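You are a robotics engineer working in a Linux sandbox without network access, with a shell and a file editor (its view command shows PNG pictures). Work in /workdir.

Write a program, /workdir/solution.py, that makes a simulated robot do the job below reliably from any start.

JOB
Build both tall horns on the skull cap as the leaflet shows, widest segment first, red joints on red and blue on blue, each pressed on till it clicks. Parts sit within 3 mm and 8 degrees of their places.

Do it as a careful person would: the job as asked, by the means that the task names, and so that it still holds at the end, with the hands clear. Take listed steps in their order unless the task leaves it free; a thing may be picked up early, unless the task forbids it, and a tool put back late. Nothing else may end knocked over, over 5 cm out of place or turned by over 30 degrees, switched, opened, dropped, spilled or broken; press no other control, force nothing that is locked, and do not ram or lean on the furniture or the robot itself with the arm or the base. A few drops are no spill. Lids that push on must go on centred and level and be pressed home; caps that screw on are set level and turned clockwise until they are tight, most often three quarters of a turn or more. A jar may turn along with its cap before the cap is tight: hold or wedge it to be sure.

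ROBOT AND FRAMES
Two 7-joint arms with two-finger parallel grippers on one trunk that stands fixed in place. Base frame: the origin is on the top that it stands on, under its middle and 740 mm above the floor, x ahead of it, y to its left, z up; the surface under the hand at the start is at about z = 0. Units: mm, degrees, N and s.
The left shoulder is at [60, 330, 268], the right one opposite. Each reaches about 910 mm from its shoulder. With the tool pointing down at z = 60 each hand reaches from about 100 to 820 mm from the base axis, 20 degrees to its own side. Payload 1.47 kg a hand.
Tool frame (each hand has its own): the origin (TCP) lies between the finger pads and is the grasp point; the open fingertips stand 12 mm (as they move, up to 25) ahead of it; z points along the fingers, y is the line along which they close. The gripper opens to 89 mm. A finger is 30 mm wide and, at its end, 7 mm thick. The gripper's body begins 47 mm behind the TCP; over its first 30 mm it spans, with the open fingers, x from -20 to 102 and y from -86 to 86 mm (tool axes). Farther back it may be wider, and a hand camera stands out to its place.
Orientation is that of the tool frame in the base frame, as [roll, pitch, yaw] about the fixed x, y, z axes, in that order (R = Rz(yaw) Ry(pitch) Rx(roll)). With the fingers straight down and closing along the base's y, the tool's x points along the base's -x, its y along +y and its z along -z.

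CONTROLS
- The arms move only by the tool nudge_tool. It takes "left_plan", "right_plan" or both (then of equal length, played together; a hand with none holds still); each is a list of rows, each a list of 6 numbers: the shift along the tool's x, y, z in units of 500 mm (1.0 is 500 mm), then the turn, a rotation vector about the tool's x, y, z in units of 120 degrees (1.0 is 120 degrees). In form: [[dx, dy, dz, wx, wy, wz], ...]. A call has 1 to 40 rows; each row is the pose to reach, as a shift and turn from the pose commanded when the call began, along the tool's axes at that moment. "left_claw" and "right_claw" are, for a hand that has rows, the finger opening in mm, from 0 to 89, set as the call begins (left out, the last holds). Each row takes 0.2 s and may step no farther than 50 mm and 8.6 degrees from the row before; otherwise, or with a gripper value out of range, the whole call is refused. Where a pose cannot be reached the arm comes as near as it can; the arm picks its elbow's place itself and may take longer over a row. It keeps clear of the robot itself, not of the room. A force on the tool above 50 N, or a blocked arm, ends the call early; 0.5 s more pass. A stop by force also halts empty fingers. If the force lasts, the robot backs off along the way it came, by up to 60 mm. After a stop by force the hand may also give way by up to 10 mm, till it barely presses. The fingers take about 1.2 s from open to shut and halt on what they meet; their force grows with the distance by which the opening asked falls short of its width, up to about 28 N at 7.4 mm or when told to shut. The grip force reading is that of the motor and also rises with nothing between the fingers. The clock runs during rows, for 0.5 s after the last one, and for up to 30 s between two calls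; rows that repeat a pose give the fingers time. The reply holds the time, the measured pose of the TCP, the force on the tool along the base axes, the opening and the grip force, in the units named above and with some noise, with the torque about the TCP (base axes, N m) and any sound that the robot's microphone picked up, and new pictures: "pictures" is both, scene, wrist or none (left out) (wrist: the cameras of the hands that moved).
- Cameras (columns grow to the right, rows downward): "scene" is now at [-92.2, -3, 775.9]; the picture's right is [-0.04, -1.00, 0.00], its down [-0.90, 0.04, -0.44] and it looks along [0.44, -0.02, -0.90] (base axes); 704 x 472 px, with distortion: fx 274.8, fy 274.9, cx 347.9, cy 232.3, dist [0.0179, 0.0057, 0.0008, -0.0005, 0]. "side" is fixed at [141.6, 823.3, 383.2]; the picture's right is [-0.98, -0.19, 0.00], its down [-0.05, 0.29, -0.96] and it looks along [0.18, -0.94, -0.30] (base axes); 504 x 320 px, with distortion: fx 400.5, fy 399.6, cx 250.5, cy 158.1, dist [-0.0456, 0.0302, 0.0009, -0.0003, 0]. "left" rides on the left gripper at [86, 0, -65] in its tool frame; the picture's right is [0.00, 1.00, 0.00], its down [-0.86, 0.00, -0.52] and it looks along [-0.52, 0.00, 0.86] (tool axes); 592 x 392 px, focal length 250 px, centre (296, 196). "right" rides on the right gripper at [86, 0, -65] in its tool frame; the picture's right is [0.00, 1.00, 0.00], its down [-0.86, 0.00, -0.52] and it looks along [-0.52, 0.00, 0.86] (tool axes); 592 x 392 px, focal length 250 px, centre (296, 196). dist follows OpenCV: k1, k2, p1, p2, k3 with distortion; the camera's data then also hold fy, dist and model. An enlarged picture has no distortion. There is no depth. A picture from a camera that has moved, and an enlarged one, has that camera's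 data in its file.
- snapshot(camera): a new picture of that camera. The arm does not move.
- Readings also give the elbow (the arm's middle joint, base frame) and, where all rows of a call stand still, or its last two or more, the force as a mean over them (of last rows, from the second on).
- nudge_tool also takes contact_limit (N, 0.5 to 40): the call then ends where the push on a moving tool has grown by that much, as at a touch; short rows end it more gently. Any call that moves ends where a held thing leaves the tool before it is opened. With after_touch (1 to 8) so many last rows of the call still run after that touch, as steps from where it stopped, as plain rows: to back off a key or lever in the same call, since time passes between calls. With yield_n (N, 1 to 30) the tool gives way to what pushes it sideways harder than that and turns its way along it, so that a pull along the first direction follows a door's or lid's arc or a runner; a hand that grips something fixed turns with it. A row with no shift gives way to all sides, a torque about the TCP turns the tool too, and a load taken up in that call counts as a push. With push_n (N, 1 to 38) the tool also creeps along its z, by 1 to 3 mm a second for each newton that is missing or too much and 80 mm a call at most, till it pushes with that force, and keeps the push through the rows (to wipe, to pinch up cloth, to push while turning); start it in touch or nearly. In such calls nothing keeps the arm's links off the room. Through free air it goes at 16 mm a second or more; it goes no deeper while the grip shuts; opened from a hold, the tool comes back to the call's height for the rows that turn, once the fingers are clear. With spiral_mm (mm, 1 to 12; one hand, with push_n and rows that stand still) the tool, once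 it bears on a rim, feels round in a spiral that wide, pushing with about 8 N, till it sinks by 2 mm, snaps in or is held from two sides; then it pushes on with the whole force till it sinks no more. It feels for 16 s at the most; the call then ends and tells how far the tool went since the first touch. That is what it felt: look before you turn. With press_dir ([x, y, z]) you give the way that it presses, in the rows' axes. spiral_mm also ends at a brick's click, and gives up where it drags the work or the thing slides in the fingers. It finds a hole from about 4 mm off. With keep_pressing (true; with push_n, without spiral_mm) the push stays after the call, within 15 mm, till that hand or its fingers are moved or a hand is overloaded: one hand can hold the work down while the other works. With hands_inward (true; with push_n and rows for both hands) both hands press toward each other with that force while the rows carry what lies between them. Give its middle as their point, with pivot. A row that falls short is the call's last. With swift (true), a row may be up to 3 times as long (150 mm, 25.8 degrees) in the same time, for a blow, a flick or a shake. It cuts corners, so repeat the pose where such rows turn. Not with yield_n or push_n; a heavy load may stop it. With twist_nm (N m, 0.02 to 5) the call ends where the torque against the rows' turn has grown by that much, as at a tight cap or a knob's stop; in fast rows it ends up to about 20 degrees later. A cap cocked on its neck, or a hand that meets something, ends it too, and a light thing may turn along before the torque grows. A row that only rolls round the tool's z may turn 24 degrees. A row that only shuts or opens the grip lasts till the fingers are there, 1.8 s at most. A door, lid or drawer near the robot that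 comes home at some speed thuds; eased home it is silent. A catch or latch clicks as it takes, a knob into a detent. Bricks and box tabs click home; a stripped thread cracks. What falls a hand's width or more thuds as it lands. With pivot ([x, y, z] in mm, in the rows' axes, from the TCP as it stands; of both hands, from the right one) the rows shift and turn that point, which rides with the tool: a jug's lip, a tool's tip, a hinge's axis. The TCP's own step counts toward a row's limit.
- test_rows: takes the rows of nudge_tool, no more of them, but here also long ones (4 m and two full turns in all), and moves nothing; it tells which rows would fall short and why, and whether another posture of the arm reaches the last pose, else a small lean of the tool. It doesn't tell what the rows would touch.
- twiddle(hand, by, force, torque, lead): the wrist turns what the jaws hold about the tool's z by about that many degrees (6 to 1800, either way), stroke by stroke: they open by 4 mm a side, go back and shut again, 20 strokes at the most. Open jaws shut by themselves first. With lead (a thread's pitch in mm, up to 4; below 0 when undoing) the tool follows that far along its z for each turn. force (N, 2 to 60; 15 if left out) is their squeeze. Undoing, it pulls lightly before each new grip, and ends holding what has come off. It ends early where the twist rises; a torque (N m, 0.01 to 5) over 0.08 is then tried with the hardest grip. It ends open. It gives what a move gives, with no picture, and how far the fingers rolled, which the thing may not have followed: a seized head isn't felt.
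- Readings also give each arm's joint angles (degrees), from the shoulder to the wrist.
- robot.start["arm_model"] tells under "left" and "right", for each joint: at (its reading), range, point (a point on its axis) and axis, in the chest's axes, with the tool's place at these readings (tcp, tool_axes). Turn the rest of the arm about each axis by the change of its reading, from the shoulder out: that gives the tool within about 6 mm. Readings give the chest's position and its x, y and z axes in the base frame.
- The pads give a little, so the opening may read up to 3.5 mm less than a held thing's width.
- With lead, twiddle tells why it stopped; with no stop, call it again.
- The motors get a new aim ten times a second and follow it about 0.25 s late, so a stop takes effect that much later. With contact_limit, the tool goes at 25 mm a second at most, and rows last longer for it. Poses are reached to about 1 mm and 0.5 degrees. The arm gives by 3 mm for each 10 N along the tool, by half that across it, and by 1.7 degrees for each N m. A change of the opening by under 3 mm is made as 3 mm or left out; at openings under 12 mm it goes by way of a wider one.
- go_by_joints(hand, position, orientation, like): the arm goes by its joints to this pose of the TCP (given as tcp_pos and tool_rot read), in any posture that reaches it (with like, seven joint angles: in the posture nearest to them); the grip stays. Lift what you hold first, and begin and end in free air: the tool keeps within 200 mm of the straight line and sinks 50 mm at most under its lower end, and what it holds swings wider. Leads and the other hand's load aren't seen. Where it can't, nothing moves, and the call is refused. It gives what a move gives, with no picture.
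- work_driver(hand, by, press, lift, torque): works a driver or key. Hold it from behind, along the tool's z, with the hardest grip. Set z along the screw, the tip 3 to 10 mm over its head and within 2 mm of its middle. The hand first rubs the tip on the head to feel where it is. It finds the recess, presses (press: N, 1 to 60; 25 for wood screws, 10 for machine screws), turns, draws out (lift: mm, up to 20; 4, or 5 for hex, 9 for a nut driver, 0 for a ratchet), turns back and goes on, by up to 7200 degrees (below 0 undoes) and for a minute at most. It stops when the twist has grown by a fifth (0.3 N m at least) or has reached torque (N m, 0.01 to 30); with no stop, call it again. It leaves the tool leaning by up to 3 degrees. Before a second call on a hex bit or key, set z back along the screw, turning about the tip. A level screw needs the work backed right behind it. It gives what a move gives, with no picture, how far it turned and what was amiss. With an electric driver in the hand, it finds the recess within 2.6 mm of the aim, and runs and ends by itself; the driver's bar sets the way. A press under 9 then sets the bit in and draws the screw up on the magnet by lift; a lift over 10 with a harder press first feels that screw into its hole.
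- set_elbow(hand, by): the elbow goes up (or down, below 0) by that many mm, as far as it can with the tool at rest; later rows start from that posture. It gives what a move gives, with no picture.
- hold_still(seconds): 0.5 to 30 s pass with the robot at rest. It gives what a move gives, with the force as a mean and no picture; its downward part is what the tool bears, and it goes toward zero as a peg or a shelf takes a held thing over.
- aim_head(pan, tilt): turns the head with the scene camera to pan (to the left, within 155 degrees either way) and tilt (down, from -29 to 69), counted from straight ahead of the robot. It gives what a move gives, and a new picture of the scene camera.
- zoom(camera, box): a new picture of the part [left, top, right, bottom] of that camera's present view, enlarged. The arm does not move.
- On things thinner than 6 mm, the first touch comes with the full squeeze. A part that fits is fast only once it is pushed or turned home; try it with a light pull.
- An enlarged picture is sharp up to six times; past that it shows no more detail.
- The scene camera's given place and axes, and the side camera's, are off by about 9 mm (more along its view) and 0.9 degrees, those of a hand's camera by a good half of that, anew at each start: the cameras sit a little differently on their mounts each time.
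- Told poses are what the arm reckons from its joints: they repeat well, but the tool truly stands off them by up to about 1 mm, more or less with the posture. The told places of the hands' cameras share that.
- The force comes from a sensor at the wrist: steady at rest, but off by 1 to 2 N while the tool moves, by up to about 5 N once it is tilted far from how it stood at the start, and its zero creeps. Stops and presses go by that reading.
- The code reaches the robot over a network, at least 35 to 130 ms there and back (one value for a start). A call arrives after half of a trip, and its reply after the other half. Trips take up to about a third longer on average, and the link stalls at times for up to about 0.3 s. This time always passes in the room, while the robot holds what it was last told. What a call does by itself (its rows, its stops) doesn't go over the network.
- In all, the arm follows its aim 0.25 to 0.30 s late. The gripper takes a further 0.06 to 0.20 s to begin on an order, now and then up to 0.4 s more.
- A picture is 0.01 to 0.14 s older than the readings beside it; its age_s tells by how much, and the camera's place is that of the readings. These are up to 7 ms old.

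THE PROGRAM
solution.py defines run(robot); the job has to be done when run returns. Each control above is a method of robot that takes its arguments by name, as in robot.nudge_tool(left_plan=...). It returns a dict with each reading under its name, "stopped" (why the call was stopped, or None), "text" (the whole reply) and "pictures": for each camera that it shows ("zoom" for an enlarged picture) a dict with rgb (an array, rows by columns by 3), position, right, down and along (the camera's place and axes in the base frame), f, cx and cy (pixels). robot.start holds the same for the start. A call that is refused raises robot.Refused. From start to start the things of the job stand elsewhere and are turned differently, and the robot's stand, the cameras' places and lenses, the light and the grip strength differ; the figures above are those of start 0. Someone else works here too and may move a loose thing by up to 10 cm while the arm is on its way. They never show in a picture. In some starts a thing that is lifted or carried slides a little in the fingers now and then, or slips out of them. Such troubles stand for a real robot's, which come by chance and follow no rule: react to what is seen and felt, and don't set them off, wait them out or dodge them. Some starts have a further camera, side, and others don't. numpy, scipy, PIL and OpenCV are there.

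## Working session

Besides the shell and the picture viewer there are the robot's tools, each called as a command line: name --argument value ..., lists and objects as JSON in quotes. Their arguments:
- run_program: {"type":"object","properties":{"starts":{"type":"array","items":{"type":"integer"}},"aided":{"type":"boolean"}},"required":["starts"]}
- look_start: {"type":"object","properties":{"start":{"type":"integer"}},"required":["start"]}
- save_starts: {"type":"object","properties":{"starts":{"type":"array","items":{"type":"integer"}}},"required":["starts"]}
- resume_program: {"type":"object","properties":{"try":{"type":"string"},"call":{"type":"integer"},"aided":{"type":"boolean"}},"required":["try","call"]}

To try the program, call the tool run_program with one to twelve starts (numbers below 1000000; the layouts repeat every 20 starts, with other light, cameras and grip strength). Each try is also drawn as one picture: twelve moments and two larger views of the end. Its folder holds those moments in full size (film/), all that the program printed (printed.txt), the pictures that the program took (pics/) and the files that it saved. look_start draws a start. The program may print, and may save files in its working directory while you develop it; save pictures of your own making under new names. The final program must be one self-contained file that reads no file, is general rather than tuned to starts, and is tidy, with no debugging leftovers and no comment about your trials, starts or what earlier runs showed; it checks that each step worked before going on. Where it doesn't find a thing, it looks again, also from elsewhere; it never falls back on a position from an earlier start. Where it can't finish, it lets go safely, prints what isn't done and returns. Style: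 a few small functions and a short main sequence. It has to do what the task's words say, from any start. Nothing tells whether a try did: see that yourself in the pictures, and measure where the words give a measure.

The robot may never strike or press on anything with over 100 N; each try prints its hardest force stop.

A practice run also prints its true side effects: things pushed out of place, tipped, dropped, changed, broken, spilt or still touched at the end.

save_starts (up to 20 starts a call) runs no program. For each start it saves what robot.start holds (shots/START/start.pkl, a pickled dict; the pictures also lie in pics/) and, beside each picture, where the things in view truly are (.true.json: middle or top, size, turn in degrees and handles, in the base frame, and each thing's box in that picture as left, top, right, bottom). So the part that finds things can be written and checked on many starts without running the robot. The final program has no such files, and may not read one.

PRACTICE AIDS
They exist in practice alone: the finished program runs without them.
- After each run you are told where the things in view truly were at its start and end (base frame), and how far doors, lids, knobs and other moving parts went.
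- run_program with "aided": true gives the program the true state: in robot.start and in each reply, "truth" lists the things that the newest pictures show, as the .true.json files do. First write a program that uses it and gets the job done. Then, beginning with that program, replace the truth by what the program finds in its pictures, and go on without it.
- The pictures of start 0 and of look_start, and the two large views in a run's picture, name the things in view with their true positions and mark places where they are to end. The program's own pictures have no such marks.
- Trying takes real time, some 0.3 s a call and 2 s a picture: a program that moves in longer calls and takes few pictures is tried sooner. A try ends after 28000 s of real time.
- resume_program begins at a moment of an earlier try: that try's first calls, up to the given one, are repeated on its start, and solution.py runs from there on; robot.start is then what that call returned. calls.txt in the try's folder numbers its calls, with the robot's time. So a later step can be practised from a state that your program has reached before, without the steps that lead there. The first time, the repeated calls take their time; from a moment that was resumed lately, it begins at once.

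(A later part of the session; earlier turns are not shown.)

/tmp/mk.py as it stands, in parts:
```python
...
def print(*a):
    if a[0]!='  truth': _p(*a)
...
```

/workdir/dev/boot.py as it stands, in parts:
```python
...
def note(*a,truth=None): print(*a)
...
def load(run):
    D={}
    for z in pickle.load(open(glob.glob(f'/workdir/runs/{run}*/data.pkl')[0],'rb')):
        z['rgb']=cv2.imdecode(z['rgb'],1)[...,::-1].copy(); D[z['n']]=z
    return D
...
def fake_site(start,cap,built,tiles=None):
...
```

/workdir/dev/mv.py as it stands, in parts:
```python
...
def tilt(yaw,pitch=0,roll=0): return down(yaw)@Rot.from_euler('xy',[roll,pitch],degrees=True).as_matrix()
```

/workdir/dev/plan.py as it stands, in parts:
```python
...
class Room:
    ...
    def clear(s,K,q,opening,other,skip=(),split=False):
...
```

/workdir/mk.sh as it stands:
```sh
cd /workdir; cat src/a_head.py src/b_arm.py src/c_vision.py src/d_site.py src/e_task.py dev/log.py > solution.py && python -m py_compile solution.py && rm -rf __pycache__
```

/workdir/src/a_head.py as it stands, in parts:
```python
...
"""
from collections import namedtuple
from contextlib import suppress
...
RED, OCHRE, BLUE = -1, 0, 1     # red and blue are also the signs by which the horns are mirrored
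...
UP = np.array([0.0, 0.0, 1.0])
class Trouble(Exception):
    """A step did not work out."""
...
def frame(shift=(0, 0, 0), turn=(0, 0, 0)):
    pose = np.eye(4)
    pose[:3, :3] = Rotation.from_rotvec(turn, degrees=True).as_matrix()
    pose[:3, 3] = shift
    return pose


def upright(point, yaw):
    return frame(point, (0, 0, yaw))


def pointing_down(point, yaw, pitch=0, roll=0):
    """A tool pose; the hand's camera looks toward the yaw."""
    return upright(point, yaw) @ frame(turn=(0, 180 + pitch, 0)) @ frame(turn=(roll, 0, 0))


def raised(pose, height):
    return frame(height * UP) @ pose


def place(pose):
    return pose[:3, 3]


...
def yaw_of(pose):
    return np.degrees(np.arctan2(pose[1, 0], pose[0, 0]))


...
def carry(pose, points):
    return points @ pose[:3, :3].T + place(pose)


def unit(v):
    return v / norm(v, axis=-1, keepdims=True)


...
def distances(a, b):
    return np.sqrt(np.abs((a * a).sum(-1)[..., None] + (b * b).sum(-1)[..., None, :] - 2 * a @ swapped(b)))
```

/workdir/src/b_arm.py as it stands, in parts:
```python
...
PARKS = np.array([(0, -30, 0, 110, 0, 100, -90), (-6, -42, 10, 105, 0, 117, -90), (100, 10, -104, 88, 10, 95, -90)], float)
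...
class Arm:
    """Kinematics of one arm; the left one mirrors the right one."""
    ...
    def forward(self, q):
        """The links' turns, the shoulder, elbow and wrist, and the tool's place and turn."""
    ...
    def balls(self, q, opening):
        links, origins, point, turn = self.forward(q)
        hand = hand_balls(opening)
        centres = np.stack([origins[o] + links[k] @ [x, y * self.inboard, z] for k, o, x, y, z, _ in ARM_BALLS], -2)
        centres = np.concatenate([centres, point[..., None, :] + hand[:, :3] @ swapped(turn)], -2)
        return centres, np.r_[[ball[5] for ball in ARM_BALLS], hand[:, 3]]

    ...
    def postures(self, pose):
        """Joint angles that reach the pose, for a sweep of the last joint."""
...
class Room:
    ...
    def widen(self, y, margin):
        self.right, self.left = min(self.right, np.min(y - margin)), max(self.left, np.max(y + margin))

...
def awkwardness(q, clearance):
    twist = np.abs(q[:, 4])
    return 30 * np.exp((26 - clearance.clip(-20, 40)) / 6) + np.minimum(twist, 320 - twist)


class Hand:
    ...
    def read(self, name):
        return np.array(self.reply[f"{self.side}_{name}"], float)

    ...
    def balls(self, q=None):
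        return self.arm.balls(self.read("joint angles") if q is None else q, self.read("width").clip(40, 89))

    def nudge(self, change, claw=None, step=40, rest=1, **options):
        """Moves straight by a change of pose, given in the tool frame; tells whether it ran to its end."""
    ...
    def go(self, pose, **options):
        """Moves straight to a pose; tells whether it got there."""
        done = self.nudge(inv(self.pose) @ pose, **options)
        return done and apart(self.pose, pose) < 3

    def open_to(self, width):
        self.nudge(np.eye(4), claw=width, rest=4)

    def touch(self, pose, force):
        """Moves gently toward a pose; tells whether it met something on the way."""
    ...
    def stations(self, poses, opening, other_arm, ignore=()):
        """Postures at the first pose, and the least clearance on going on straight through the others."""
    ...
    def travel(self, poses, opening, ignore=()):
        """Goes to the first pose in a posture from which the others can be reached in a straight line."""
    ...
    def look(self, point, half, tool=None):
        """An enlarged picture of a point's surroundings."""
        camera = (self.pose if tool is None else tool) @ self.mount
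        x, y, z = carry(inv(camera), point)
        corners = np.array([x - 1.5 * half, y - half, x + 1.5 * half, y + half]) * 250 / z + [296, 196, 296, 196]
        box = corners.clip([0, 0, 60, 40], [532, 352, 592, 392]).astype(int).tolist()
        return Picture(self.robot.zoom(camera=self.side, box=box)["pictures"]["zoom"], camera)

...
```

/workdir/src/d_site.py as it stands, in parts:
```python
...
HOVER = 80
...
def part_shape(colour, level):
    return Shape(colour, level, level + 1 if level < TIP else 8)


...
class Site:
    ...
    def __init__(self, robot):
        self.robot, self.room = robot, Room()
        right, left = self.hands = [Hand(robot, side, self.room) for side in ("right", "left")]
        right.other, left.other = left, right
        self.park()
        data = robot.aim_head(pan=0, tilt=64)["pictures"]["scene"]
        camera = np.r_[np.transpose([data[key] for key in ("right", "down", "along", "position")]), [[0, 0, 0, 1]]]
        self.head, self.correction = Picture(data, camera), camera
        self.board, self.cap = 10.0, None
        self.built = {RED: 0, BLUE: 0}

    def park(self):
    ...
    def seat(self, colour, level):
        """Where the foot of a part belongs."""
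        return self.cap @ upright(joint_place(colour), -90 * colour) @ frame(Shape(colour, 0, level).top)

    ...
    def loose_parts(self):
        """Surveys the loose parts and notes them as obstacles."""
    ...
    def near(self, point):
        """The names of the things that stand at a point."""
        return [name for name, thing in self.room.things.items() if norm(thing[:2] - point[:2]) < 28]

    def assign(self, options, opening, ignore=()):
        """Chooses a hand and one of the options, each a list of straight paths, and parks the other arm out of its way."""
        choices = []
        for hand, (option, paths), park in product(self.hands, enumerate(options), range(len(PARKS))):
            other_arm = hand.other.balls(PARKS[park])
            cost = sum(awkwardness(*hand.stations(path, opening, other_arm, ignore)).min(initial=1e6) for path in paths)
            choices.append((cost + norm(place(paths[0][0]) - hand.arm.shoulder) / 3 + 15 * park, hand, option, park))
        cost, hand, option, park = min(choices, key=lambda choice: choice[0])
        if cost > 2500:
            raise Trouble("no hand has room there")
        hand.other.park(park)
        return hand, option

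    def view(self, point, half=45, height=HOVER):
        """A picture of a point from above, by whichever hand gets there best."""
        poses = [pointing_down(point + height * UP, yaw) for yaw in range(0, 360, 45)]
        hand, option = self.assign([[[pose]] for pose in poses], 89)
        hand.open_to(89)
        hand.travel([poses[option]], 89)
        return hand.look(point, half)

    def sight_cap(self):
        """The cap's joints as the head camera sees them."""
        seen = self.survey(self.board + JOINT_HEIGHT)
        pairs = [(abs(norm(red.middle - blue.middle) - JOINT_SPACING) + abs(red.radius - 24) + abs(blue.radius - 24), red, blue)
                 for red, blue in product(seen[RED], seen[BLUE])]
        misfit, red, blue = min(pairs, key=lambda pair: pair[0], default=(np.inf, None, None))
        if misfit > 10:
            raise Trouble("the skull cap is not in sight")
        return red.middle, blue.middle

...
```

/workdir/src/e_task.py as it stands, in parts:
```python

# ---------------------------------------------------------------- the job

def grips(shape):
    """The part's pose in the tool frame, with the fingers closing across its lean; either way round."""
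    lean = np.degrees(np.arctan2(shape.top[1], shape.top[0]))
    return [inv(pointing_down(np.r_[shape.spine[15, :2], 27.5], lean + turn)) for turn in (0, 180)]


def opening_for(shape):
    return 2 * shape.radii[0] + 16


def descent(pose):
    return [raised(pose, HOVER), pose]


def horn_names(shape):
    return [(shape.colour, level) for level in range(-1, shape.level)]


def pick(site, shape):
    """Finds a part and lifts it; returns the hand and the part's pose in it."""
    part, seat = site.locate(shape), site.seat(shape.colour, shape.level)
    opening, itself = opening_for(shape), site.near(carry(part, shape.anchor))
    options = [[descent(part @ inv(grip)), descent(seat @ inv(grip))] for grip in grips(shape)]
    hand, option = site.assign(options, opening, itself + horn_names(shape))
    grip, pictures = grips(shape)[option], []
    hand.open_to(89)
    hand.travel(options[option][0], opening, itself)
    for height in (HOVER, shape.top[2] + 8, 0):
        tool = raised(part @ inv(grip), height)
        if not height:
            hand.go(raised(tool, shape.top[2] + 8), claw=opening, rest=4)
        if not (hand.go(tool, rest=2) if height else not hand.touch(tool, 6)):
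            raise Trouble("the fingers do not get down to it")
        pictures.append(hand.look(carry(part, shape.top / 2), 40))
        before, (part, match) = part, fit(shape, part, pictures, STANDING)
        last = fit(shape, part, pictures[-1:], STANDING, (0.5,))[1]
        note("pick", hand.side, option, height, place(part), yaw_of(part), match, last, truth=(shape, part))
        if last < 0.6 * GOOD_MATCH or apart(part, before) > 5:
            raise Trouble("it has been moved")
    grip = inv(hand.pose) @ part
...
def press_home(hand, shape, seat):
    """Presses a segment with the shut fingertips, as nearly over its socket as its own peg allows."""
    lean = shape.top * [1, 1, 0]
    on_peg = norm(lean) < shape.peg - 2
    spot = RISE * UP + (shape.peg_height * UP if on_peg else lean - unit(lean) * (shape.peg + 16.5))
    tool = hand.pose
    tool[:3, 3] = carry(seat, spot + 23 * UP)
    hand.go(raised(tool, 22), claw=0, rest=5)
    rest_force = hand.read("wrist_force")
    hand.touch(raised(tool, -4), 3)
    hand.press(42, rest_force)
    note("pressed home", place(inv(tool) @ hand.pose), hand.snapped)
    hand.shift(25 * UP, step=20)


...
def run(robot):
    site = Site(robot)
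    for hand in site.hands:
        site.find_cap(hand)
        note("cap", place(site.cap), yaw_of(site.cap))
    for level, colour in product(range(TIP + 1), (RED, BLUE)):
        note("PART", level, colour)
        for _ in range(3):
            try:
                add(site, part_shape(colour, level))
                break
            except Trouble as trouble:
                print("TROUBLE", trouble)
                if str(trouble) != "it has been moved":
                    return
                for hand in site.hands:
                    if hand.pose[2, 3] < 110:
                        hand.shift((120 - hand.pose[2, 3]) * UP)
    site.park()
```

```bash
cd /workdir && tail -1 runs/026_start0/log.txt | cut -c200-900; cat > /tmp/a3.py <<'E'
exec(open('dev/boot.py').read())
D=load('026_start0'); 
s=fake_site(0,upright((259.9,-10.5,55.4),-.4),{RED:4,BLUE:4},[D[k] for k in (442,443)])
seen=s.loose_parts(); s.room.far=424; s.room.widen(np.array([322,-348]),128)
L=s.hands[1]
for q in ([8, -23, 16, 159, -171, -44, -115],[7, -20, 17, 160, -171, -40, -114]):
    c,r=L.arm.balls(np.array(q,float),89)
    G=distances(c[17:],c[:9])-r[17:,None]-r[:9]; i,j=np.unravel_index(G.argmin(),G.shape); print(G.min(),i+17,j,c[i+17],c[j], G.min(1).round())
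shape=part_shape(RED,4); part=upright((192.6,250.5,9.2),76.5); seat=s.seat(RED,4)
for h in s.hands:
  for g in grips(shape):
    for P in (part,seat):
        q,c=h.stations(descent(P@inv(g)),opening_for(shape),h.other.balls(PARKS[2]),s.near(carry(part,shape.anchor))+horn_names(shape))
        a=awkwardness(q,c)
        print(h.side,[(q[m][a[m].argmin()].round(),c[m][a[m].argmin()].round(),a[m].min().round()) for m in (q[:,5]>0,q[:,5]<0) if m.any()])
E
python /tmp/a3.py
```

```text
-114] ["left hand out of reach, approached as far as the arm can: row 1 (row 1: the arm would meet the robot's body; short by 4.0 mm and 0.0 degrees)"]
15.210059958743642 40 2 [142.64 297.47 172.2 ] [ 60. 330. 188.] [106. 108. 129. 132.  69.  46.  39.  46.  43.  90.  48. 116. 103.  79. 139. 142. 137. 142. 142.  45.  50.  39.  36.  15.]
20.01880273868288 40 2 [143.06 297.32 155.41] [ 60. 330. 188.] [101. 103. 123. 126.  60.  43.  42.  51.  49.  92.  49. 117. 103.  80. 140. 142. 137. 141. 147.  47.  51.  38.  32.  20.]
right [(array([  79.,   31.,   -2.,   93.,    1.,   56., -153.]), np.float64(-9.0), np.float64(9859.0))]
right [(array([ -43.,   16.,  111.,  115.,  -15.,   72., -168.]), np.float64(40.0), np.float64(18.0)), (array([ 50.,  27.,  18.,  75., 172., -79.,   6.]), np.float64(40.0), np.float64(151.0))]
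right [(array([79., 31., -2., 93.,  1., 56., 27.]), np.float64(-9.0), np.float64(9859.0))]
right [(array([ 67.,  -5.,  -5., 115.,  -0.,  70.,   0.]), np.float64(40.0), np.float64(3.0))]
left [(array([   9.,  -23.,   15.,  159., -172.,  -44.,   66.]), np.float64(25.0), np.float64(186.0))]
left [(array([ 38., -28.,  11., 136.,   5.,  72., -72.]), np.float64(40.0), np.float64(8.0)), (array([ 123.,   34., -101.,  110., -146.,  -80.,   75.]), np.float64(40.0), np.float64(149.0))]
left [(array([   9.,  -23.,   15.,  159., -172.,  -44., -114.]), np.float64(25.0), np.float64(186.0))]
left [(array([ 38., -28.,  11., 136.,   5.,  72., 108.]), np.float64(40.0), np.float64(8.0)), (array([ 123.,   34., -101.,  110., -146.,  -80., -105.]), np.float64(40.0), np.float64(149.0))]
```

```bash
cd /workdir && grep -h -A5 -e "PART [45] " runs/01[2-7]_start0/printed.txt | grep -e PART -e way -e lift -e reach | cut -c1-200; python - <<'E'
import pickle
s=pickle.load(open('/workdir/shots/0/start.pkl','rb'))
print(s.keys())
E
```

```text
PART 4 -1 right [25. 17. 14.] [194.1 253.3  36.9] [272.8  67.7 190.9]
  lift 366.8 [194.4, 253.1, 98.5] [179.9, -0.1, -131.5] F [0.3, 0.3, -0.4] [-0.04, 0.06, -0.01] w 32.8 28.2 []
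PART 4 1 right [25. 25. 25.] [ 366.  -253.7   36.9] [273.7 -86.9 190.9]
   way right 38 16 2 [-17. -23.  33. 157.  18.  45.  78.]
  lift 413.1 [365.8, -253.7, 97.1] [179.8, 0.1, -77.5] F [0.4, 0.4, -0.3] [-0.08, 0.06, -0.01] w 32.8 27.4 []
PART 5 -1 left [25. 25. 25.] [361.3 143.3  36.9] [280.2  79.8 217.9]
  lift 456.5 [360.7, 142.7, 97.2] [179.9, 0.1, -103.2] F [0.0, -0.4, 0.0] [0.07, -0.01, 0.0] w 27.5 28.2 []
PART 5 1 left [25. 18.  4.] [ 194.1 -273.    36.9] [280.2 -98.2 217.9]
  lift 499.3 [194.2, -273.2, 111.3] [-180.0, 0.0, -67.8] F [-0.3, -1.1, 0.1] [0.17, -0.05, 0.0] w 24.5 28.2 []
dict_keys(['stopped', 'text', 'clock', 'left_tcp_pos', 'left_tool_rot', 'left_wrist_force', 'left_moment', 'left_width', 'left_grasp_force', 'left_joint angles', 'left_elbow', 'right_tcp_pos', 'right_tool_rot', 'right_wrist_force', 'right_moment', 'right_width', 'right_grasp_force', 'right_joint angles', 'right_elbow', 'chest position', 'chest axes', 'head pan, tilt', 'pictures', 'arm_model'])
```

```bash
cd /workdir && cat > /tmp/a4.py <<'E'
exec(open('dev/boot.py').read())
D=load('026_start0'); 
s=fake_site(0,upright((259.9,-10.5,55.4),-.4),{RED:4,BLUE:4},[D[k] for k in (442,443)])
seen=s.loose_parts(); s.room.far=424; s.room.widen(np.array([322,-348]),128)
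for shape,part in ((part_shape(RED,4),upright((192.6,250.5,9.2),76.5)),(part_shape(BLUE,5),upright((191.5,-270.2,9.2),-107))):
 for h in s.hands:
  for g in grips(shape):
    for park in PARKS:
        ob=h.other.balls(park)
        q,c=h.stations(descent(part@inv(g)),opening_for(shape),ob,s.near(carry(part,shape.anchor))+horn_names(shape))
        a=awkwardness(q,c); i=a.argmin()
        Q=h.arm.postures(part@inv(g)); q2=Q[distances(q[[i]],Q).argmin()]
        out=[]
        for qq in (q[i],q2):
            cc,r=h.arm.balls(qq,opening_for(shape))
            G=distances(cc,ob[0])-r[:,None]-ob[1]; O=distances(cc[17:],cc[:9])-r[17:,None]-r[:9]
            out.append((qq.round().astype(int).tolist(),'other',int(G.min()),[int(v) for v in np.unravel_index(G.argmin(),G.shape)],'own',int(O.min()),int(17+O.min(1).argmin()),int(O.min(0).argmin())))
        print(h.side,round(c[i]),*out)
E
python /tmp/a4.py
```

```text
right 2 ([79, 31, -2, 93, 1, 56, -153], 'other', 30, [23, 5], 'own', 275, 17, 8) ([78, 38, -2, 96, 1, 46, -153], 'other', 31, [21, 5], 'own', 271, 17, 8)
right -6 ([79, 31, -2, 93, 1, 56, -153], 'other', 22, [23, 5], 'own', 275, 17, 8) ([78, 38, -2, 96, 1, 46, -153], 'other', 23, [21, 5], 'own', 271, 17, 8)
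right -9 ([79, 31, -2, 93, 1, 56, -153], 'other', 19, [23, 4], 'own', 275, 17, 8) ([78, 38, -2, 96, 1, 46, -153], 'other', 25, [22, 4], 'own', 271, 17, 8)
right 2 ([79, 31, -2, 93, 1, 56, 27], 'other', 30, [23, 5], 'own', 275, 17, 8) ([78, 38, -2, 96, 1, 46, 27], 'other', 31, [21, 5], 'own', 271, 17, 8)
right -6 ([79, 31, -2, 93, 1, 56, 27], 'other', 22, [23, 5], 'own', 275, 17, 8) ([78, 38, -2, 96, 1, 46, 27], 'other', 23, [21, 5], 'own', 271, 17, 8)
right -9 ([79, 31, -2, 93, 1, 56, 27], 'other', 19, [23, 4], 'own', 275, 17, 8) ([78, 38, -2, 96, 1, 46, 27], 'other', 25, [22, 4], 'own', 271, 17, 8)
left 25 ([9, -23, 15, 159, -172, -44, 66], 'other', 380, [28, 5], 'own', 38, 35, 2) ([-5, -7, 30, 162, -171, -24, 66], 'other', 373, [19, 5], 'own', 25, 21, 5)
left 25 ([9, -23, 15, 159, -172, -44, 66], 'other', 363, [19, 28], 'own', 38, 35, 2) ([-5, -7, 30, 162, -171, -24, 66], 'other', 370, [19, 5], 'own', 25, 21, 5)
left 25 ([9, -23, 15, 159, -172, -44, 66], 'other', 417, [18, 11], 'own', 38, 35, 2) ([-5, -7, 30, 162, -171, -24, 66], 'other', 426, [19, 4], 'own', 25, 21, 5)
left 25 ([9, -23, 15, 159, -172, -44, -114], 'other', 382, [19, 5], 'own', 38, 40, 2) ([-5, -7, 30, 162, -171, -24, -114], 'other', 373, [19, 5], 'own', 25, 21, 5)
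left 25 ([9, -23, 15, 159, -172, -44, -114], 'other', 363, [19, 28], 'own', 38, 40, 2) ([-5, -7, 30, 162, -171, -24, -114], 'other', 370, [19, 5], 'own', 25, 21, 5)
left 25 ([9, -23, 15, 159, -172, -44, -114], 'other', 417, [18, 11], 'own', 38, 40, 2) ([-5, -7, 30, 162, -171, -24, -114], 'other', 426, [19, 4], 'own', 25, 21, 5)
right 25 ([1, -26, 16, 161, -170, -45, 75], 'other', 389, [28, 5], 'own', 29, 40, 2) ([-4, -9, 23, 164, -172, -24, 78], 'other', 394, [5, 5], 'own', 26, 21, 5)
right 25 ([1, -26, 16, 161, -170, -45, 75], 'other', 387, [18, 28], 'own', 29, 40, 2) ([-4, -9, 23, 164, -172, -24, 78], 'other', 394, [6, 6], 'own', 26, 21, 5)
right 25 ([1, -26, 16, 161, -170, -45, 75], 'other', 439, [19, 28], 'own', 29, 40, 2) ([-4, -9, 23, 164, -172, -24, 78], 'other', 453, [19, 4], 'own', 26, 21, 5)
right 25 ([1, -26, 16, 161, -170, -45, -105], 'other', 394, [5, 5], 'own', 29, 35, 2) ([-4, -9, 23, 164, -172, -24, -102], 'other', 394, [5, 5], 'own', 26, 21, 5)
right 25 ([1, -26, 16, 161, -170, -45, -105], 'other', 387, [18, 28], 'own', 29, 35, 2) ([-4, -9, 23, 164, -172, -24, -102], 'other', 394, [6, 6], 'own', 26, 21, 5)
right 25 ([1, -26, 16, 161, -170, -45, -105], 'other', 439, [19, 28], 'own', 29, 35, 2) ([-4, -9, 23, 164, -172, -24, -102], 'other', 453, [19, 4], 'own', 26, 21, 5)
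left 1 ([69, 35, 11, 87, -7, 58, -165], 'other', 29, [23, 5], 'own', 284, 17, 8) ([71, 42, 8, 90, -7, 49, -165], 'other', 28, [40, 0], 'own', 280, 17, 8)
left -7 ([69, 35, 11, 87, -7, 58, -165], 'other', 21, [23, 5], 'own', 284, 17, 8) ([71, 42, 8, 90, -7, 49, -165], 'other', 22, [20, 5], 'own', 280, 17, 8)
left -21 ([69, 35, 11, 87, -7, 58, -165], 'other', 7, [23, 4], 'own', 284, 17, 8) ([71, 42, 8, 90, -7, 49, -165], 'other', 13, [22, 4], 'own', 280, 17, 8)
left 1 ([69, 35, 11, 87, -7, 58, 15], 'other', 29, [23, 5], 'own', 284, 17, 8) ([71, 42, 8, 90, -7, 49, 15], 'other', 28, [35, 0], 'own', 280, 17, 8)
left -7 ([69, 35, 11, 87, -7, 58, 15], 'other', 21, [23, 5], 'own', 284, 17, 8) ([71, 42, 8, 90, -7, 49, 15], 'other', 22, [20, 5], 'own', 280, 17, 8)
left -21 ([75, 35, 3, 87, -2, 58, 12], 'other', 7, [23, 4], 'own', 284, 17, 8) ([76, 42, 3, 90, -2, 49, 12], 'other', 13, [22, 4], 'own', 280, 17, 8)
```

```bash
cd /workdir && cat > /tmp/a5.py <<'E'
exec(open('dev/boot.py').read())
D=load('026_start0'); 
s=fake_site(0,upright((259.9,-10.5,55.4),-.4),{RED:4,BLUE:4},[D[k] for k in (442,443)])
seen=s.loose_parts(); s.room.far=424; s.room.widen(np.array([322,-348]),128)
for shape,part in ((part_shape(RED,4),upright((192.6,250.5,9.2),76.5)),(part_shape(BLUE,5),upright((191.5,-270.2,9.2),-107)),(part_shape(BLUE,6),upright((195.2,-180.3,9.2),-94))):
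 lean = np.degrees(np.arctan2(shape.top[1], shape.top[0])); print()
 for h in s.hands:
  for turn,pitch in product((0,180),(0,-15,15,-25,25)):
        g=inv(pointing_down(np.r_[shape.spine[15, :2], 27.5+abs(pitch)/5], lean + turn,pitch))
        ob=h.other.balls(PARKS[0])
        q,c=h.stations(descent(part@inv(g)),opening_for(shape),ob,s.near(carry(part,shape.anchor))+horn_names(shape))
        if not len(q): continue
        a=awkwardness(q,c); i=a.argmin()
        q2,c2=h.stations(descent(s.seat(shape.colour,shape.level)@inv(g)),opening_for(shape),ob,horn_names(shape))
        if a[i]<400: print(h.side,turn,pitch,round(c[i]),round(a[i]),q[i].round(),'seat',awkwardness(q2,c2).min(initial=9999).round())
E
python /tmp/a5.py
```

```text
right 0 15 14 228 [  68.   43.   10.   71.    0.   79. -153.] seat 18.0
right 0 25 15 202 [  67.   56.   12.   50.    1.   97. -153.] seat 3321.0
right 180 -15 14 228 [68. 43. 10. 71.  0. 79. 27.] seat 4.0
right 180 -25 16 152 [67. 56. 12. 50.  1. 97. 27.] seat 3307.0
left 0 0 25 186 [   9.  -23.   15.  159. -172.  -44.   66.] seat 8.0
left 0 -15 28 167 [104. -27. -35. 163. 145. -54. 147.] seat 4.0
left 0 15 28 150 [  98.   55. -116.  164. -128.  -78.  -15.] seat 27.0
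left 0 -25 30 160 [112. -17. -33. 162. 145. -55. 156.] seat 3.0
left 0 25 30 145 [  85.   46. -106.  160. -131.  -78.  -18.] seat 37.0
left 180 0 25 186 [   9.  -23.   15.  159. -172.  -44. -114.] seat 8.0
left 180 -15 28 150 [  98.   55. -116.  164. -128.  -78.  165.] seat 27.0
left 180 15 28 167 [104. -27. -35. 163. 145. -54. -33.] seat 4.0
left 180 -25 30 145 [  85.   46. -106.  160. -131.  -78.  162.] seat 37.0
left 180 25 30 160 [112. -17. -33. 162. 145. -55. -24.] seat 3.0

right 0 0 25 187 [   1.  -26.   16.  161. -170.  -45.   75.] seat 18.0
right 0 -15 16 316 [ 27. -20.  20. 159. 170. -46. 120.] seat 5.0
right 0 15 20 205 [  91.   56. -120.  168. -129.  -78.   -9.] seat 31.0
right 180 0 25 187 [   1.  -26.   16.  161. -170.  -45. -105.] seat 18.0
right 180 -15 16 314 [ -31.  -21.   20.  161. -155.  -51. -144.] seat 31.0
right 180 15 28 171 [ 27. -20.  20. 159. 170. -46. -60.] seat 5.0
right 180 25 30 164 [108. -15. -39. 160. 149. -56. -18.] seat 3.0

right 0 0 25 162 [ -48.  -58.   64.  158. -125.  -69.   -3.] seat 18.0
right 0 -15 28 165 [121. -20. -41. 156. 143. -50. 132.] seat 13.0
right 0 15 28 56 [   8.  -47.   28.  169.   34.   70. -147.] seat 23.0
right 0 -25 30 155 [125. -12. -36. 157. 140. -51. 144.] seat 8.0
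right 0 25 30 45 [   8.  -36.   19.  165.   31.   71. -150.] seat 27.0
right 180 0 25 173 [ -38.  -41.   61.  155. -136.  -57. -168.] seat 18.0
right 180 -15 28 56 [  8. -47.  28. 169.  34.  70.  33.] seat 23.0
right 180 15 28 165 [121. -20. -41. 156. 143. -50. -48.] seat 13.0
right 180 -25 30 45 [  8. -36.  19. 165.  31.  71.  30.] seat 27.0
right 180 25 30 155 [125. -12. -36. 157. 140. -51. -36.] seat 8.0
left 0 0 23 53 [  77.   19.   -2.  112.    1.   49. -129.] seat 4.0
left 0 15 28 24 [  52.   27.   21.  100.    2.   64. -132.] seat 73.0
left 0 25 30 16 [  44.   35.   31.   91.    1.   74. -132.] seat 279.0
left 180 0 23 53 [ 77.  19.  -2. 112.   1.  49.  51.] seat 4.0
left 180 -15 28 24 [ 52.  27.  21. 100.   2.  64.  48.] seat 73.0
left 180 -25 30 16 [44. 35. 31. 91.  1. 74. 48.] seat 279.0
```

```bash
cd /workdir && python - <<'E'
s=open('src/d_site.py').read()
a=s.index("    def assign"); b=s.index("    def sight_cap")
s=s[:a]+'''    def assign(self, options, opening, ignore=()):
        """Chooses a hand and one of the options, each a list of straight paths, and parks the other arm out of the way.

        A choice that has been made before for the same part gives way to the others.
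        """
        costs = {}
        for hand, (option, paths), park in product(self.hands, options.items(), range(len(PARKS))):
            other_arm, first = hand.other.balls(PARKS[park]), paths[0][0]
            costs[hand, option, park] = (
                sum(awkwardness(*hand.stations(path, opening, other_arm, ignore)).min(initial=1e6) for path in paths)
                + norm(place(first) - hand.arm.shoulder) / 3 + 400 * norm(first[:2, 2]) + 15 * park + 90 * self.tried[hand, option])
        hand, option, park = min(costs, key=costs.get)
        if costs[hand, option, park] > 3000:
            raise Trouble("no hand has room there")
        self.tried[hand, option] += 1
        hand.other.park(park)
        return hand, option

    def view(self, point, half=45, height=HOVER):
        """A picture of a point from above, by whichever hand gets there best."""
        options = {yaw: [[pointing_down(point + height * UP, yaw)]] for yaw in range(0, 360, 45)}
        hand, yaw = self.assign(options, 89)
        hand.open_to(89)
        hand.travel(options[yaw][0], 89)
        return hand.look(point, half)

'''+s[b:]
s=s.replace("        self.built = {RED: 0, BLUE: 0}\n","        self.built, self.tried = {RED: 0, BLUE: 0}, Counter()\n")
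open('src/d_site.py','w').write(s)
s=open('src/a_head.py').read()
s=s.replace("import namedtuple","import Counter, namedtuple")
open('src/a_head.py','w').write(s)
s=open('src/b_arm.py').read()
s=s.replace('''    def open_to(self, width):
        self.nudge(np.eye(4), claw=width, rest=4)
''','''    def open_to(self, width):
        if abs(self.read("width") - width) > 2:
            self.nudge(np.eye(4), claw=width, rest=4)
''')
open('src/b_arm.py','w').write(s)
s=open('src/e_task.py').read()
a=s.index("def grips"); b=s.index("def opening_for")
s=s[:a]+'''def grip_on(shape, turn=0, pitch=0):
    """The part's pose in the tool frame, with the fingertips low on its flanks and closing across its lean."""
    lean = np.degrees(np.arctan2(shape.top[1], shape.top[0]))
    fingertips = pointing_down(np.r_[shape.spine[15, :2], 3.5 + abs(pitch) / 4], lean + turn, pitch)
    return frame(FINGERTIPS * UP) @ inv(fingertips)


'''+s[b:]
s=s.replace('''    options = [[descent(part @ inv(grip)), descent(seat @ inv(grip))] for grip in grips(shape)]
''','''    options = {way: [descent(pose @ inv(grip_on(shape, *way))) for pose in (part, seat)]
               for way in product((0, 180), (0, -15, 15))}
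''')
s=s.replace("grip, pictures = grips(shape)[option], []","grip, pictures = grip_on(shape, *option), []")
s=s.replace('''        if not height:
            hand.go(raised(tool, shape.top[2] + 8), claw=opening, rest=4)
''','''        if pictures:
            hand.open_to(opening)
        if not height:
            hand.go(raised(tool, shape.top[2] + 8), rest=2)
''')
s=s.replace('''    tool = hand.pose
    tool[:3, 3] = carry(seat, spot + 23 * UP)
''','''    tool = pointing_down(carry(seat, spot + 23 * UP), yaw_of(hand.pose) + 180)
''')
s=s.replace('''        note("PART", level, colour)
''','''        note("PART", level, colour)
        site.tried.clear()
''')
s=s.replace('''if str(trouble) != "it has been moved":''','''if str(trouble) not in ("it has been moved", "the fingers do not get down to it"):''')
s=s.replace('''# ---------------------------------------------------------------- the job
''','''# ---------------------------------------------------------------- the job

FINGERTIPS = 24.0           # ahead of the TCP
''')
open('src/e_task.py','w').write(s)
E
sh mk.sh
```

```text
(no output)
```

run_program --starts '[0]' --aided true

```text
start 0: the program ran to its end; ended at 623 s after 472 calls; force stops 0; side effects: th red4 is still touched; picture: runs/027_start0/film.png
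truly, at the start (base frame, mm): red-jointed horn segment middle [365.0, 230.0, 27.0], turned -81.0 degrees; red-jointed horn segment middle [274.0, 281.0, 27.0], turned -62.0 degrees; red-jointed horn segment middle [194.0, 164.0, 27.0], turned -71.0 degrees; red-jointed horn segment middle [363.0, 320.0, 26.0], turned -109.0 degrees; red-jointed horn segment middle [195.0, 254.0, 26.0], turned -104.0 degrees; red-jointed horn segment middle [361.0, 144.0, 26.0], turned -64.0 degrees; red-jointed horn tip middle [283.0, 183.0, 36.0], turned -125.0 degrees; blue-jointed horn segment middle [275.0, -300.0, 27.0], turned -67.0 degrees; blue-jointed horn segment middle [361.0, -161.0, 27.0], turned -69.0 degrees; blue-jointed horn segment middle [361.0, -339.0, 27.0], turned -92.0 degrees; blue-jointed horn segment middle [278.0, -210.0, 26.0], turned -104.0 degrees; blue-jointed horn segment middle [366.0, -255.0, 26.0], turned -105.0 degrees; blue-jointed horn segment middle [194.0, -274.0, 26.0], turned -107.0 degrees; blue-jointed horn tip middle [200.0, -181.0, 36.0], turned -94.0 degrees; tall horn leaflet middle [543.0, -53.0, 133.0], turned -96.0 degrees; skull cap middle [260.0, -10.0, 37.0], turned -90.0 degrees
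truly, at the end (base frame, mm): red-jointed horn segment middle [261.0, 36.0, 73.0], turned -89.0 degrees; red-jointed horn segment middle [262.0, 40.0, 100.0], turned -90.0 degrees; red-jointed horn segment middle [265.0, 47.0, 127.0], turned -90.0 degrees; red-jointed horn segment middle [269.0, 58.0, 153.0], turned -90.0 degrees; red-jointed horn segment middle [424.0, 73.0, 331.0], turned -103.0 degrees; red-jointed horn segment middle [362.0, 144.0, 26.0], turned -64.0 degrees; red-jointed horn tip middle [283.0, 183.0, 36.0], turned -125.0 degrees; blue-jointed horn segment middle [261.0, -56.0, 73.0], turned -91.0 degrees; blue-jointed horn segment middle [262.0, -59.0, 100.0], turned -91.0 degrees; blue-jointed horn segment middle [265.0, -67.0, 127.0], turned -91.0 degrees; blue-jointed horn segment middle [269.0, -78.0, 153.0], turned -91.0 degrees; blue-jointed horn segment middle [366.0, -255.0, 26.0], turned -105.0 degrees; blue-jointed horn segment middle [194.0, -274.0, 26.0], turned -107.0 degrees; blue-jointed horn tip middle [201.0, -181.0, 36.0], turned -94.0 degrees; tall horn leaflet middle [543.0, -53.0, 133.0], turned -96.0 degrees; skull cap middle [261.0, -10.0, 37.0], turned -90.0 degrees
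TROUBLE it has been moved
TROUBLE the left arm finds no clear way
calls 467 clock 622.8
```

```bash
cd /workdir && grep -e SNAP -e "calibrated" -e "cap" runs/027_start0/notes.txt | cut -c1-200; tail -32 runs/027_start0/log.txt | cut -c1-400
```

```text
[37] calibrated [ 3.3  1.5  8.8 -0.   0.1 -0.1  6.2  3.7 -0.8 -0.2] 14 0.37 
[40] cap [259.9  -9.8  55.2] 0.08 
[72] calibrated [-2.7  0.4 12.7  0.1  0.3  0.4 -0.  -0.6 -0.2 -0.3] 14 0.54 
[75] cap [259.9 -10.5  55. ] -0.24 
[109] SNAP between [-3.6, 2.9, 17.8] [-1.8, 1.8, 18.7]
[149] SNAP between [-4.3, -3.8, 23.0] [-2.5, -2.5, 23.7]
[194] SNAP between [-2.7, 2.6, 25.0] [-3.3, 1.0, 24.4]
[237] SNAP between [-3.7, -3.6, 26.8] [-1.5, -2.0, 27.8]
[296] SNAP between [-2.9, 2.5, 28.9] [-3.6, 3.7, 31.6]
[353] SNAP between [-2.1, -2.3, 25.3] [-2.6, -3.0, 28.0]
[398] SNAP between [-1.5, 1.3, 25.8] [-2.8, 2.1, 28.0]
[441] SNAP between [-2.6, -3.4, 24.9] [-3.2, -4.3, 27.4]
447 go_by_joints {'hand': 'right', 'position': [358.8, -330.0, 437.0], 'like': [0.0, -30.0, 0.0, 110.0, 0.0, 100.0, -90.0], 'orientation': [180.0, 0.0, 90.0]} -> 590.2 [358.8, -329.8, 437.5] [179.9, 0.1, 89.9] F [0.4, 0.2, -0.6] M [-0.05, 0.06, -0.02] w 88.7 q [0, -30, 0, 110, 0, 100, -90] []
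448 zoom {'camera': 'scene', 'box': [163, 168, 365, 295]}
449 zoom {'camera': 'scene', 'box': [329, 168, 531, 295]}
450 go_by_joints {'hand': 'left', 'position': [547.0, 216.9, 467.6], 'like': [2.9, -29.3, 16.0, 134.2, -88.4, 30.7, -2.6], 'orientation': [-100.7, 15.9, -76.7]} -> 594.1 [547.1, 216.4, 466.8] [-100.5, 15.8, -76.6] F [0.3, -0.5, 0.4] M [-0.05, 0.08, 0.04] w 88.4 q [3, -29, 16, 134, -89, 31, -2] []
451 go_by_joints {'hand': 'left', 'position': [203.0, 259.7, 116.0], 'like': [-2.0, -22.9, 20.9, 158.2, -168.5, -43.9, 99.0], 'orientation': [-180.0, 0.0, -90.0]} -> 597.0 [202.5, 259.5, 115.9] [179.9, -0.1, -90.1] F [-0.2, -0.5, 0.1] M [0.07, -0.02, -0.01] w 88.4 q [-5, -23, 23, 158, -167, -44, 97] []
452 nudge_tool {'left_plan': [-0.2, -0.5, -0.1, 0.1, -0.1, -0.1, 4]} -> 598.3 [203.4, 259.8, 115.9] [180.0, -0.1, -90.1] F [-0.4, -0.5, -0.1] M [0.07, -0.06, -0.01] w 88.4 q [-5, -23, 23, 158, -167, -44, 97] []
453 zoom {'camera': 'left', 'box': [191, 121, 407, 265]}
   # locate [ 203.   259.7   36. ] 13.42 13.15 [ 192.7  250.5    8.2] 74.86 0.50 
454 go_by_joints {'hand': 'left', 'position': [194.9, 253.3, 115.7], 'like': [6.9, -23.2, 16.7, 158.9, -170.6, -43.6, 63.0], 'orientation': [-179.9, 0.1, -132.6]} -> 600.5 [195.1, 253.5, 116.1] [-180.0, 0.0, -132.7] F [-0.1, -0.4, 0.2] M [0.07, -0.02, -0.01] w 88.4 q [8, -23, 16, 159, -171, -44, 63] []
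455 nudge_tool {'left_plan': [0.3, -0.0, 0.4, 0.1, -0.1, -0.1, 4]} -> 601.9 [194.8, 252.7, 114.9] [-179.6, 0.3, -132.5] F [-0.2, -0.3, 0.5] M [0.05, -0.04, -0.01] w 88.4 q [8, -23, 17, 159, -171, -43, 64] []
456 nudge_tool {'left_plan': [-0.5, 0.3, -0.8, -0.3, 0.2, 0.1, 3]} -> 603.1 [194.9, 253.6, 116.2] [-180.0, 0.0, -132.5] F [-0.4, -0.7, 0.0] M [0.1, -0.06, -0.01] w 88.4 q [7, -23, 16, 159, -171, -44, 63] []
457 zoom {'camera': 'left', 'box': [209, 127, 386, 245]}
   # pick left (0, 0) 80 [ 192.7  250.5    8.1] 75.92 0.66 0.68 | true [196.0, 254.0, 26.0] yaw err -0.1 tilt 0 z [9.0, 44.0]
458 nudge_tool {'left_plan': [0.0, 0.0, 0.0, 0.0, 0.0, 0.0, 5], 'left_claw': 47.80123703764389} -> 605.4 [194.9, 253.6, 116.1] [-180.0, 0.0, -132.5] F [-0.3, -0.4, -0.2] M [0.07, -0.04, -0.01] w 47.5 q [7, -23, 16, 159, -171, -44, 63] []
459 nudge_tool {'left_plan': [0.3, -0.2, 45.5, 0.1, -0.1, -1.0, 4]} -> 606.7 [193.9, 253.5, 70.5] [-179.8, 0.2, -131.5] F [-0.1, -0.7, 0.0] M [0.1, -0.02, -0.01] w 47.5 q [6, -15, 20, 162, -171, -33, 65] []
460 zoom {'camera': 'left', 'box': [184, 153, 412, 305]}
   # pick left (0, 0) 35.00 [ 192.8  250.6    7.9] 75.99 0.65 0.66 | true [196.0, 254.0, 26.0] yaw err -0.0 tilt 0 z [9.0, 44.0]
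461 nudge_tool {'left_plan': [-0.6, -0.9, 0.1, -0.1, 0.1, -0.1, 3]} -> 608.0 [195.8, 253.4, 70.6] [-179.8, 0.2, -131.5] F [-0.2, -0.6, 0.0] M [0.09, -0.02, -0.01] w 47.5 q [6, -15, 20, 161, -171, -33, 65] []
462 nudge_tool {'contact_limit': 6, 'left_plan': [0.7, 0.7, 35.2, -0.1, 0.1, -0.1, 19]} -> 612.4 [194.4, 253.1, 35.7] [179.8, -0.2, -131.5] F [0.0, -0.4, 0.2] M [0.06, 0.0, -0.01] w 47.5 q [4, -6, 23, 162, -174, -24, 69] []
463 zoom {'camera': 'left', 'box': [153, 185, 448, 382]}
   # pick left (0, 0) 0 [ 192.8  250.6    7.9] 75.93 0.62 0.64 | true [196.0, 254.0, 26.0] yaw err -0.1 tilt 0 z [9.0, 44.0]
464 nudge_tool {'left_plan': [0.0, 0.0, 0.0, 0.0, 0.0, 0.0, 5], 'left_claw': 0.0} -> 614.7 [194.5, 253.1, 35.7] [179.8, -0.2, -131.5] F [0.1, -0.7, 0.3] M [0.1, 0.02, -0.01] w 33.1 q [4, -6, 23, 162, -174, -24, 69] []
465 nudge_tool {'left_plan': [0.3, 0.3, -80.0, 0.0, 0.0, 0.0, 5]} -> 616.2 [194.4, 253.3, 115.7] [179.8, -0.2, -131.5] F [-0.1, -0.5, -0.3] M [0.07, -0.01, -0.01] w 33.1 q [5, -23, 18, 159, -170, -44, 63] []
466 zoom {'camera': 'left', 'box': [154, 185, 449, 382]}
   #   in hand [ 0.3  0.3 -0. ] [-0.  0. -0.] 0.61 | true [196.0, 255.0, 107.0] yaw err -0.1 tilt 0 z [89.0, 124.0]
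   #   in hand [ 0.4  0.3 -0.1] [-0.1  0.4 -0.6] 0.63 | true [196.0, 255.0, 107.0] yaw err -0.7 tilt 0 z [89.0, 124.0]
REFUSED go_by_joints {'hand': 'left', 'position': [475.7, 141.2, 347.3], 'like': [2.4, -34.4, 14.0, 149.4, -86.5, 1.1, 52.7], 'orientation': [-124.8, -41.3, -74.3]} it found no way there; nothing moved
REFUSED go_by_joints {'hand': 'left', 'position': [470.1, 72.8, 508.3], 'like': [14.9, -35.4, 14.7, 134.5, -89.9, 15.5, -30.1], 'orientation': [-99.5, 40.5, -106.2]} it found no way there; nothing moved
REFUSED go_by_joints {'hand': 'left', 'position': [509.5, 202.8, 432.2], 'like': [10.6, -35.9, 0.8, 143.8, -80.1, 9.1, -7.6], 'orientation': [-109.1, 1.1, -92.0]} it found no way there; nothing moved
467 go_by_joints {'hand': 'left', 'position': [415.0, 73.6, 334.7], 'like': [14.6, -37.0, 15.0, 149.3, -117.9, 2.2, 32.1], 'orientation': [-111.7, 5.8, -113.2]} -> 622.8 [415.0, 73.1, 334.5] [-111.7, 5.8, -113.3] F [-0.2, -0.6, -0.5] M [-0.07, -0.08, 0.09] w 33.1 q [16, -37, 14, 150, -117, 3, 31] []
REFUSED go_by_joints {'hand': 'left', 'position': [273.3, 66.8, 270.8], 'like': [30.3, -28.3, 17.0, 135.3, 8.8, 72.4, -75.0], 'orientation': [179.7, -0.3, -117.7]} it found no way there; nothing moved
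REFUSED go_by_joints {'hand': 'left', 'position': [273.3, 66.8, 270.8], 'like': [37.8, -27.5, 10.8, 135.4, 5.6, 72.0, -72.0], 'orientation': [179.7, -0.3, -117.7]} it found no way there; nothing moved
```

```bash
cd /workdir && cat > /tmp/a6.py <<'E'
exec(open('dev/boot.py').read())
import re,ast
rows=[]
for f in sorted(glob.glob('runs/0*/log.txt')):
    q={};w={}
    for l in open(f):
        m=re.match(r"(\d+|REFUSED) (\w+) (\{.*?\})(.*)",l)
        if not m or m[2]=='zoom': continue
        a=ast.literal_eval(m[3]); side=a.get('hand') or ('left' if 'left_plan' in a else 'right')
        if m[2]=='go_by_joints' and side in q:
            A=Arm(side); Q=q[side]+(np.array(a['like'])-q[side])*np.linspace(0,1,40)[:,None]
            _,_,p,R=A.forward(Q); d=unit(p[-1]-p[0]); t=((p-p[0])@d).clip(0,norm(p[-1]-p[0]))
            dev=norm(p-p[0]-t[:,None]*d,axis=1).max(); sink=p[[0,-1],2].min()-p[:,2].min(); tilt=np.degrees(np.arccos(-R[:,2,2]))
            rows.append((m[1]=='REFUSED',f[5:8],side[0],w[side],int(dev),int(sink),tilt[[0,-1]].round().tolist(),int(tilt.max()),int(np.abs(Q[-1]-Q[0]).max()),q[side].tolist(),np.round(a['like']).astype(int).tolist()))
        if m[1]!='REFUSED':
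            q[side]=np.array(ast.literal_eval(re.search(r" q (\[.*?\])",m[4])[1])); w[side]=float(re.search(r" w ([\d.]+)",m[4])[1])
for r in rows:
    if r[0] or r[3]<80 and r[7]>25 or r[7]>60: print(*r)
print(len(rows))
E
python /tmp/a6.py
```

```text
/tmp/a6.py:13: RuntimeWarning: invalid value encountered in arccos
  dev=norm(p-p[0]-t[:,None]*d,axis=1).max(); sink=p[[0,-1],2].min()-p[:,2].min(); tilt=np.degrees(np.arccos(-R[:,2,2]))
Traceback (most recent call last):
  File "/tmp/a6.py", line 14, in <module>
    rows.append((m[1]=='REFUSED',f[5:8],side[0],w[side],int(dev),int(sink),tilt[[0,-1]].round().tolist(),int(tilt.max()),int(np.abs(Q[-1]-Q[0]).max()),q[side].tolist(),np.round(a['like']).astype(int).tolist()))
                                                                                                         ~~~^^^^^^^^^^^^
ValueError: cannot convert float NaN to integer
```

```bash
cd /workdir && sed -i 's/np.arccos(-R\[:,2,2\])/np.arccos((-R[:,2,2]).clip(-1,1))/' /tmp/a6.py && python /tmp/a6.py; grep -h -A1 "REFUSED" runs/01*/printed.txt runs/02[0-4]*/printed.txt | cut -c1-200 | head -20
```

```text
False 021 r 88.8 105 0 [91.0, 0.0] 91 55 [33, 25, 33, 134, 3, 115, -104] [0, -30, 0, 110, 0, 100, -90]
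False 021 l 86.5 50 0 [97.0, 0.0] 97 75 [74, 45, 6, 103, -50, 123, -135] [0, -30, 0, 110, 0, 100, -90]
False 026 l 88.7 136 0 [0.0, 78.0] 78 95 [1, -30, -1, 110, 0, 100, -89] [-8, -34, 15, 141, -96, 20, -94]
False 026 l 88.7 119 0 [78.0, 0.0] 78 70 [-7, -34, 15, 141, -96, 20, -94] [-6, -24, 24, 158, -167, -44, -84]
False 027 l 88.4 118 4 [0.0, 80.0] 79 88 [2, -30, -1, 110, 0, 100, -89] [3, -29, 16, 134, -88, 31, -3]
False 027 l 88.4 132 0 [80.0, 0.0] 80 101 [3, -29, 16, 134, -89, 31, -2] [-2, -23, 21, 158, -168, -44, 99]
True 027 l 33.1 90 0 [1.0, 65.0] 64 83 [5, -23, 18, 159, -170, -44, 63] [2, -34, 14, 149, -86, 1, 53]
True 027 l 33.1 114 0 [1.0, 83.0] 82 93 [5, -23, 18, 159, -170, -44, 63] [15, -35, 15, 134, -90, 16, -30]
True 027 l 33.1 123 0 [1.0, 71.0] 70 89 [5, -23, 18, 159, -170, -44, 63] [11, -36, 1, 144, -80, 9, -8]
False 027 l 33.1 61 0 [1.0, 68.0] 68 52 [5, -23, 18, 159, -170, -44, 63] [15, -37, 15, 149, -118, 2, 32]
True 027 l 33.1 75 0 [68.0, 0.0] 71 125 [16, -37, 14, 150, -117, 3, 31] [30, -28, 17, 135, 9, 72, -75]
True 027 l 33.1 72 0 [68.0, 0.0] 71 122 [16, -37, 14, 150, -117, 3, 31] [38, -28, 11, 135, 6, 72, -72]
259
REFUSED [  2.3 -33.9  35.7 166.3  27.   45.8 164.5] [  4.01740183 -60.73663185  33.03530958 179.          -0.89806361
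  73.0980831   -9.33191019] it found no way there; nothing moved
```

```bash
cd /workdir && python - <<'E'
s=open('/tmp/a6.py').read()
s=s.replace("            rows.append(","""            Rr=Rotation.from_matrix(R); u=np.linspace(0,1,40)[:,None]; S=Rr[0]*Rotation.from_rotvec((Rr[0].inv()*Rr[-1]).as_rotvec()*u)
            od=int(np.degrees((S.inv()*Rr).magnitude().max())); tdev=int(norm(p-p[0]-(p[-1]-p[0])*u,axis=1).max()); tot=int(np.degrees((Rr[0].inv()*Rr[-1]).magnitude()))
            rows.append(""").replace("int(dev),int(sink)","int(dev),(tdev,od,tot,int(norm(p[-1]-p[0])))")
s=s.replace("r[3]<80 and r[7]>25 or r[7]>60","r[3]<80 and (r[4]>45 or r[8]>60) or r[7]>60 and r[2]=='l'")
open('/tmp/a6.py','w').write(s)
E
python /tmp/a6.py
```

```text
False 021 l 86.5 50 (50, 13, 155, 400) [97.0, 0.0] 97 75 [74, 45, 6, 103, -50, 123, -135] [0, -30, 0, 110, 0, 100, -90]
False 025 r 52.7 34 (39, 2, 21, 249) [0.0, 0.0] 2 61 [4, -48, 4, 174, 4, 54, -127] [27, -23, 26, 149, 13, 53, -66]
False 025 r 75.2 59 (60, 1, 19, 388) [1.0, 0.0] 0 45 [28, -24, 24, 147, 12, 55, -66] [0, -30, 0, 110, 0, 100, -90]
False 026 r 52.7 35 (39, 2, 24, 250) [1.0, 0.0] 2 61 [5, -47, 4, 174, 3, 54, 53] [25, -23, 28, 148, 14, 53, 114]
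False 026 l 38.3 38 (39, 0, 18, 306) [0.0, 0.0] 0 66 [3, -23, -1, 159, 0, 44, 51] [45, -25, 7, 139, 3, 66, 117]
False 026 l 88.7 136 (136, 23, 118, 185) [0.0, 78.0] 78 95 [1, -30, -1, 110, 0, 100, -89] [-8, -34, 15, 141, -96, 20, -94]
False 026 l 88.7 119 (119, 9, 108, 459) [78.0, 0.0] 78 70 [-7, -34, 15, 141, -96, 20, -94] [-6, -24, 24, 158, -167, -44, -84]
False 027 r 52.7 33 (39, 2, 24, 246) [0.0, 0.0] 2 62 [4, -48, 5, 174, 5, 54, 52] [24, -24, 29, 149, 14, 53, 114]
False 027 r 56.9 39 (39, 0, 160, 313) [1.0, 0.0] 1 158 [-4, -24, 3, 159, 2, 44, 68] [0, -30, 0, 110, 0, 100, -90]
False 027 l 38.9 38 (38, 0, 19, 305) [0.0, 0.0] 0 67 [1, -22, 2, 159, 1, 43, 50] [44, -25, 8, 138, 3, 67, 117]
False 027 l 88.4 118 (120, 30, 79, 219) [0.0, 80.0] 79 88 [2, -30, -1, 110, 0, 100, -89] [3, -29, 16, 134, -88, 31, -3]
False 027 l 88.4 132 (135, 28, 79, 494) [80.0, 0.0] 80 101 [3, -29, 16, 134, -89, 31, -2] [-2, -23, 21, 158, -168, -44, 99]
True 027 l 33.1 90 (90, 7, 99, 383) [1.0, 65.0] 64 83 [5, -23, 18, 159, -170, -44, 63] [2, -34, 14, 149, -86, 1, 53]
True 027 l 33.1 114 (115, 21, 83, 513) [1.0, 83.0] 82 93 [5, -23, 18, 159, -170, -44, 63] [15, -35, 15, 134, -90, 16, -30]
True 027 l 33.1 123 (123, 17, 79, 450) [1.0, 71.0] 70 89 [5, -23, 18, 159, -170, -44, 63] [11, -36, 1, 144, -80, 9, -8]
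False 027 l 33.1 61 (61, 6, 70, 361) [1.0, 68.0] 68 52 [5, -23, 18, 159, -170, -44, 63] [15, -37, 15, 149, -118, 2, 32]
True 027 l 33.1 75 (136, 33, 68, 153) [68.0, 0.0] 71 125 [16, -37, 14, 150, -117, 3, 31] [30, -28, 17, 135, 9, 72, -75]
True 027 l 33.1 72 (133, 32, 68, 153) [68.0, 0.0] 71 122 [16, -37, 14, 150, -117, 3, 31] [38, -28, 11, 135, 6, 72, -72]
259
```

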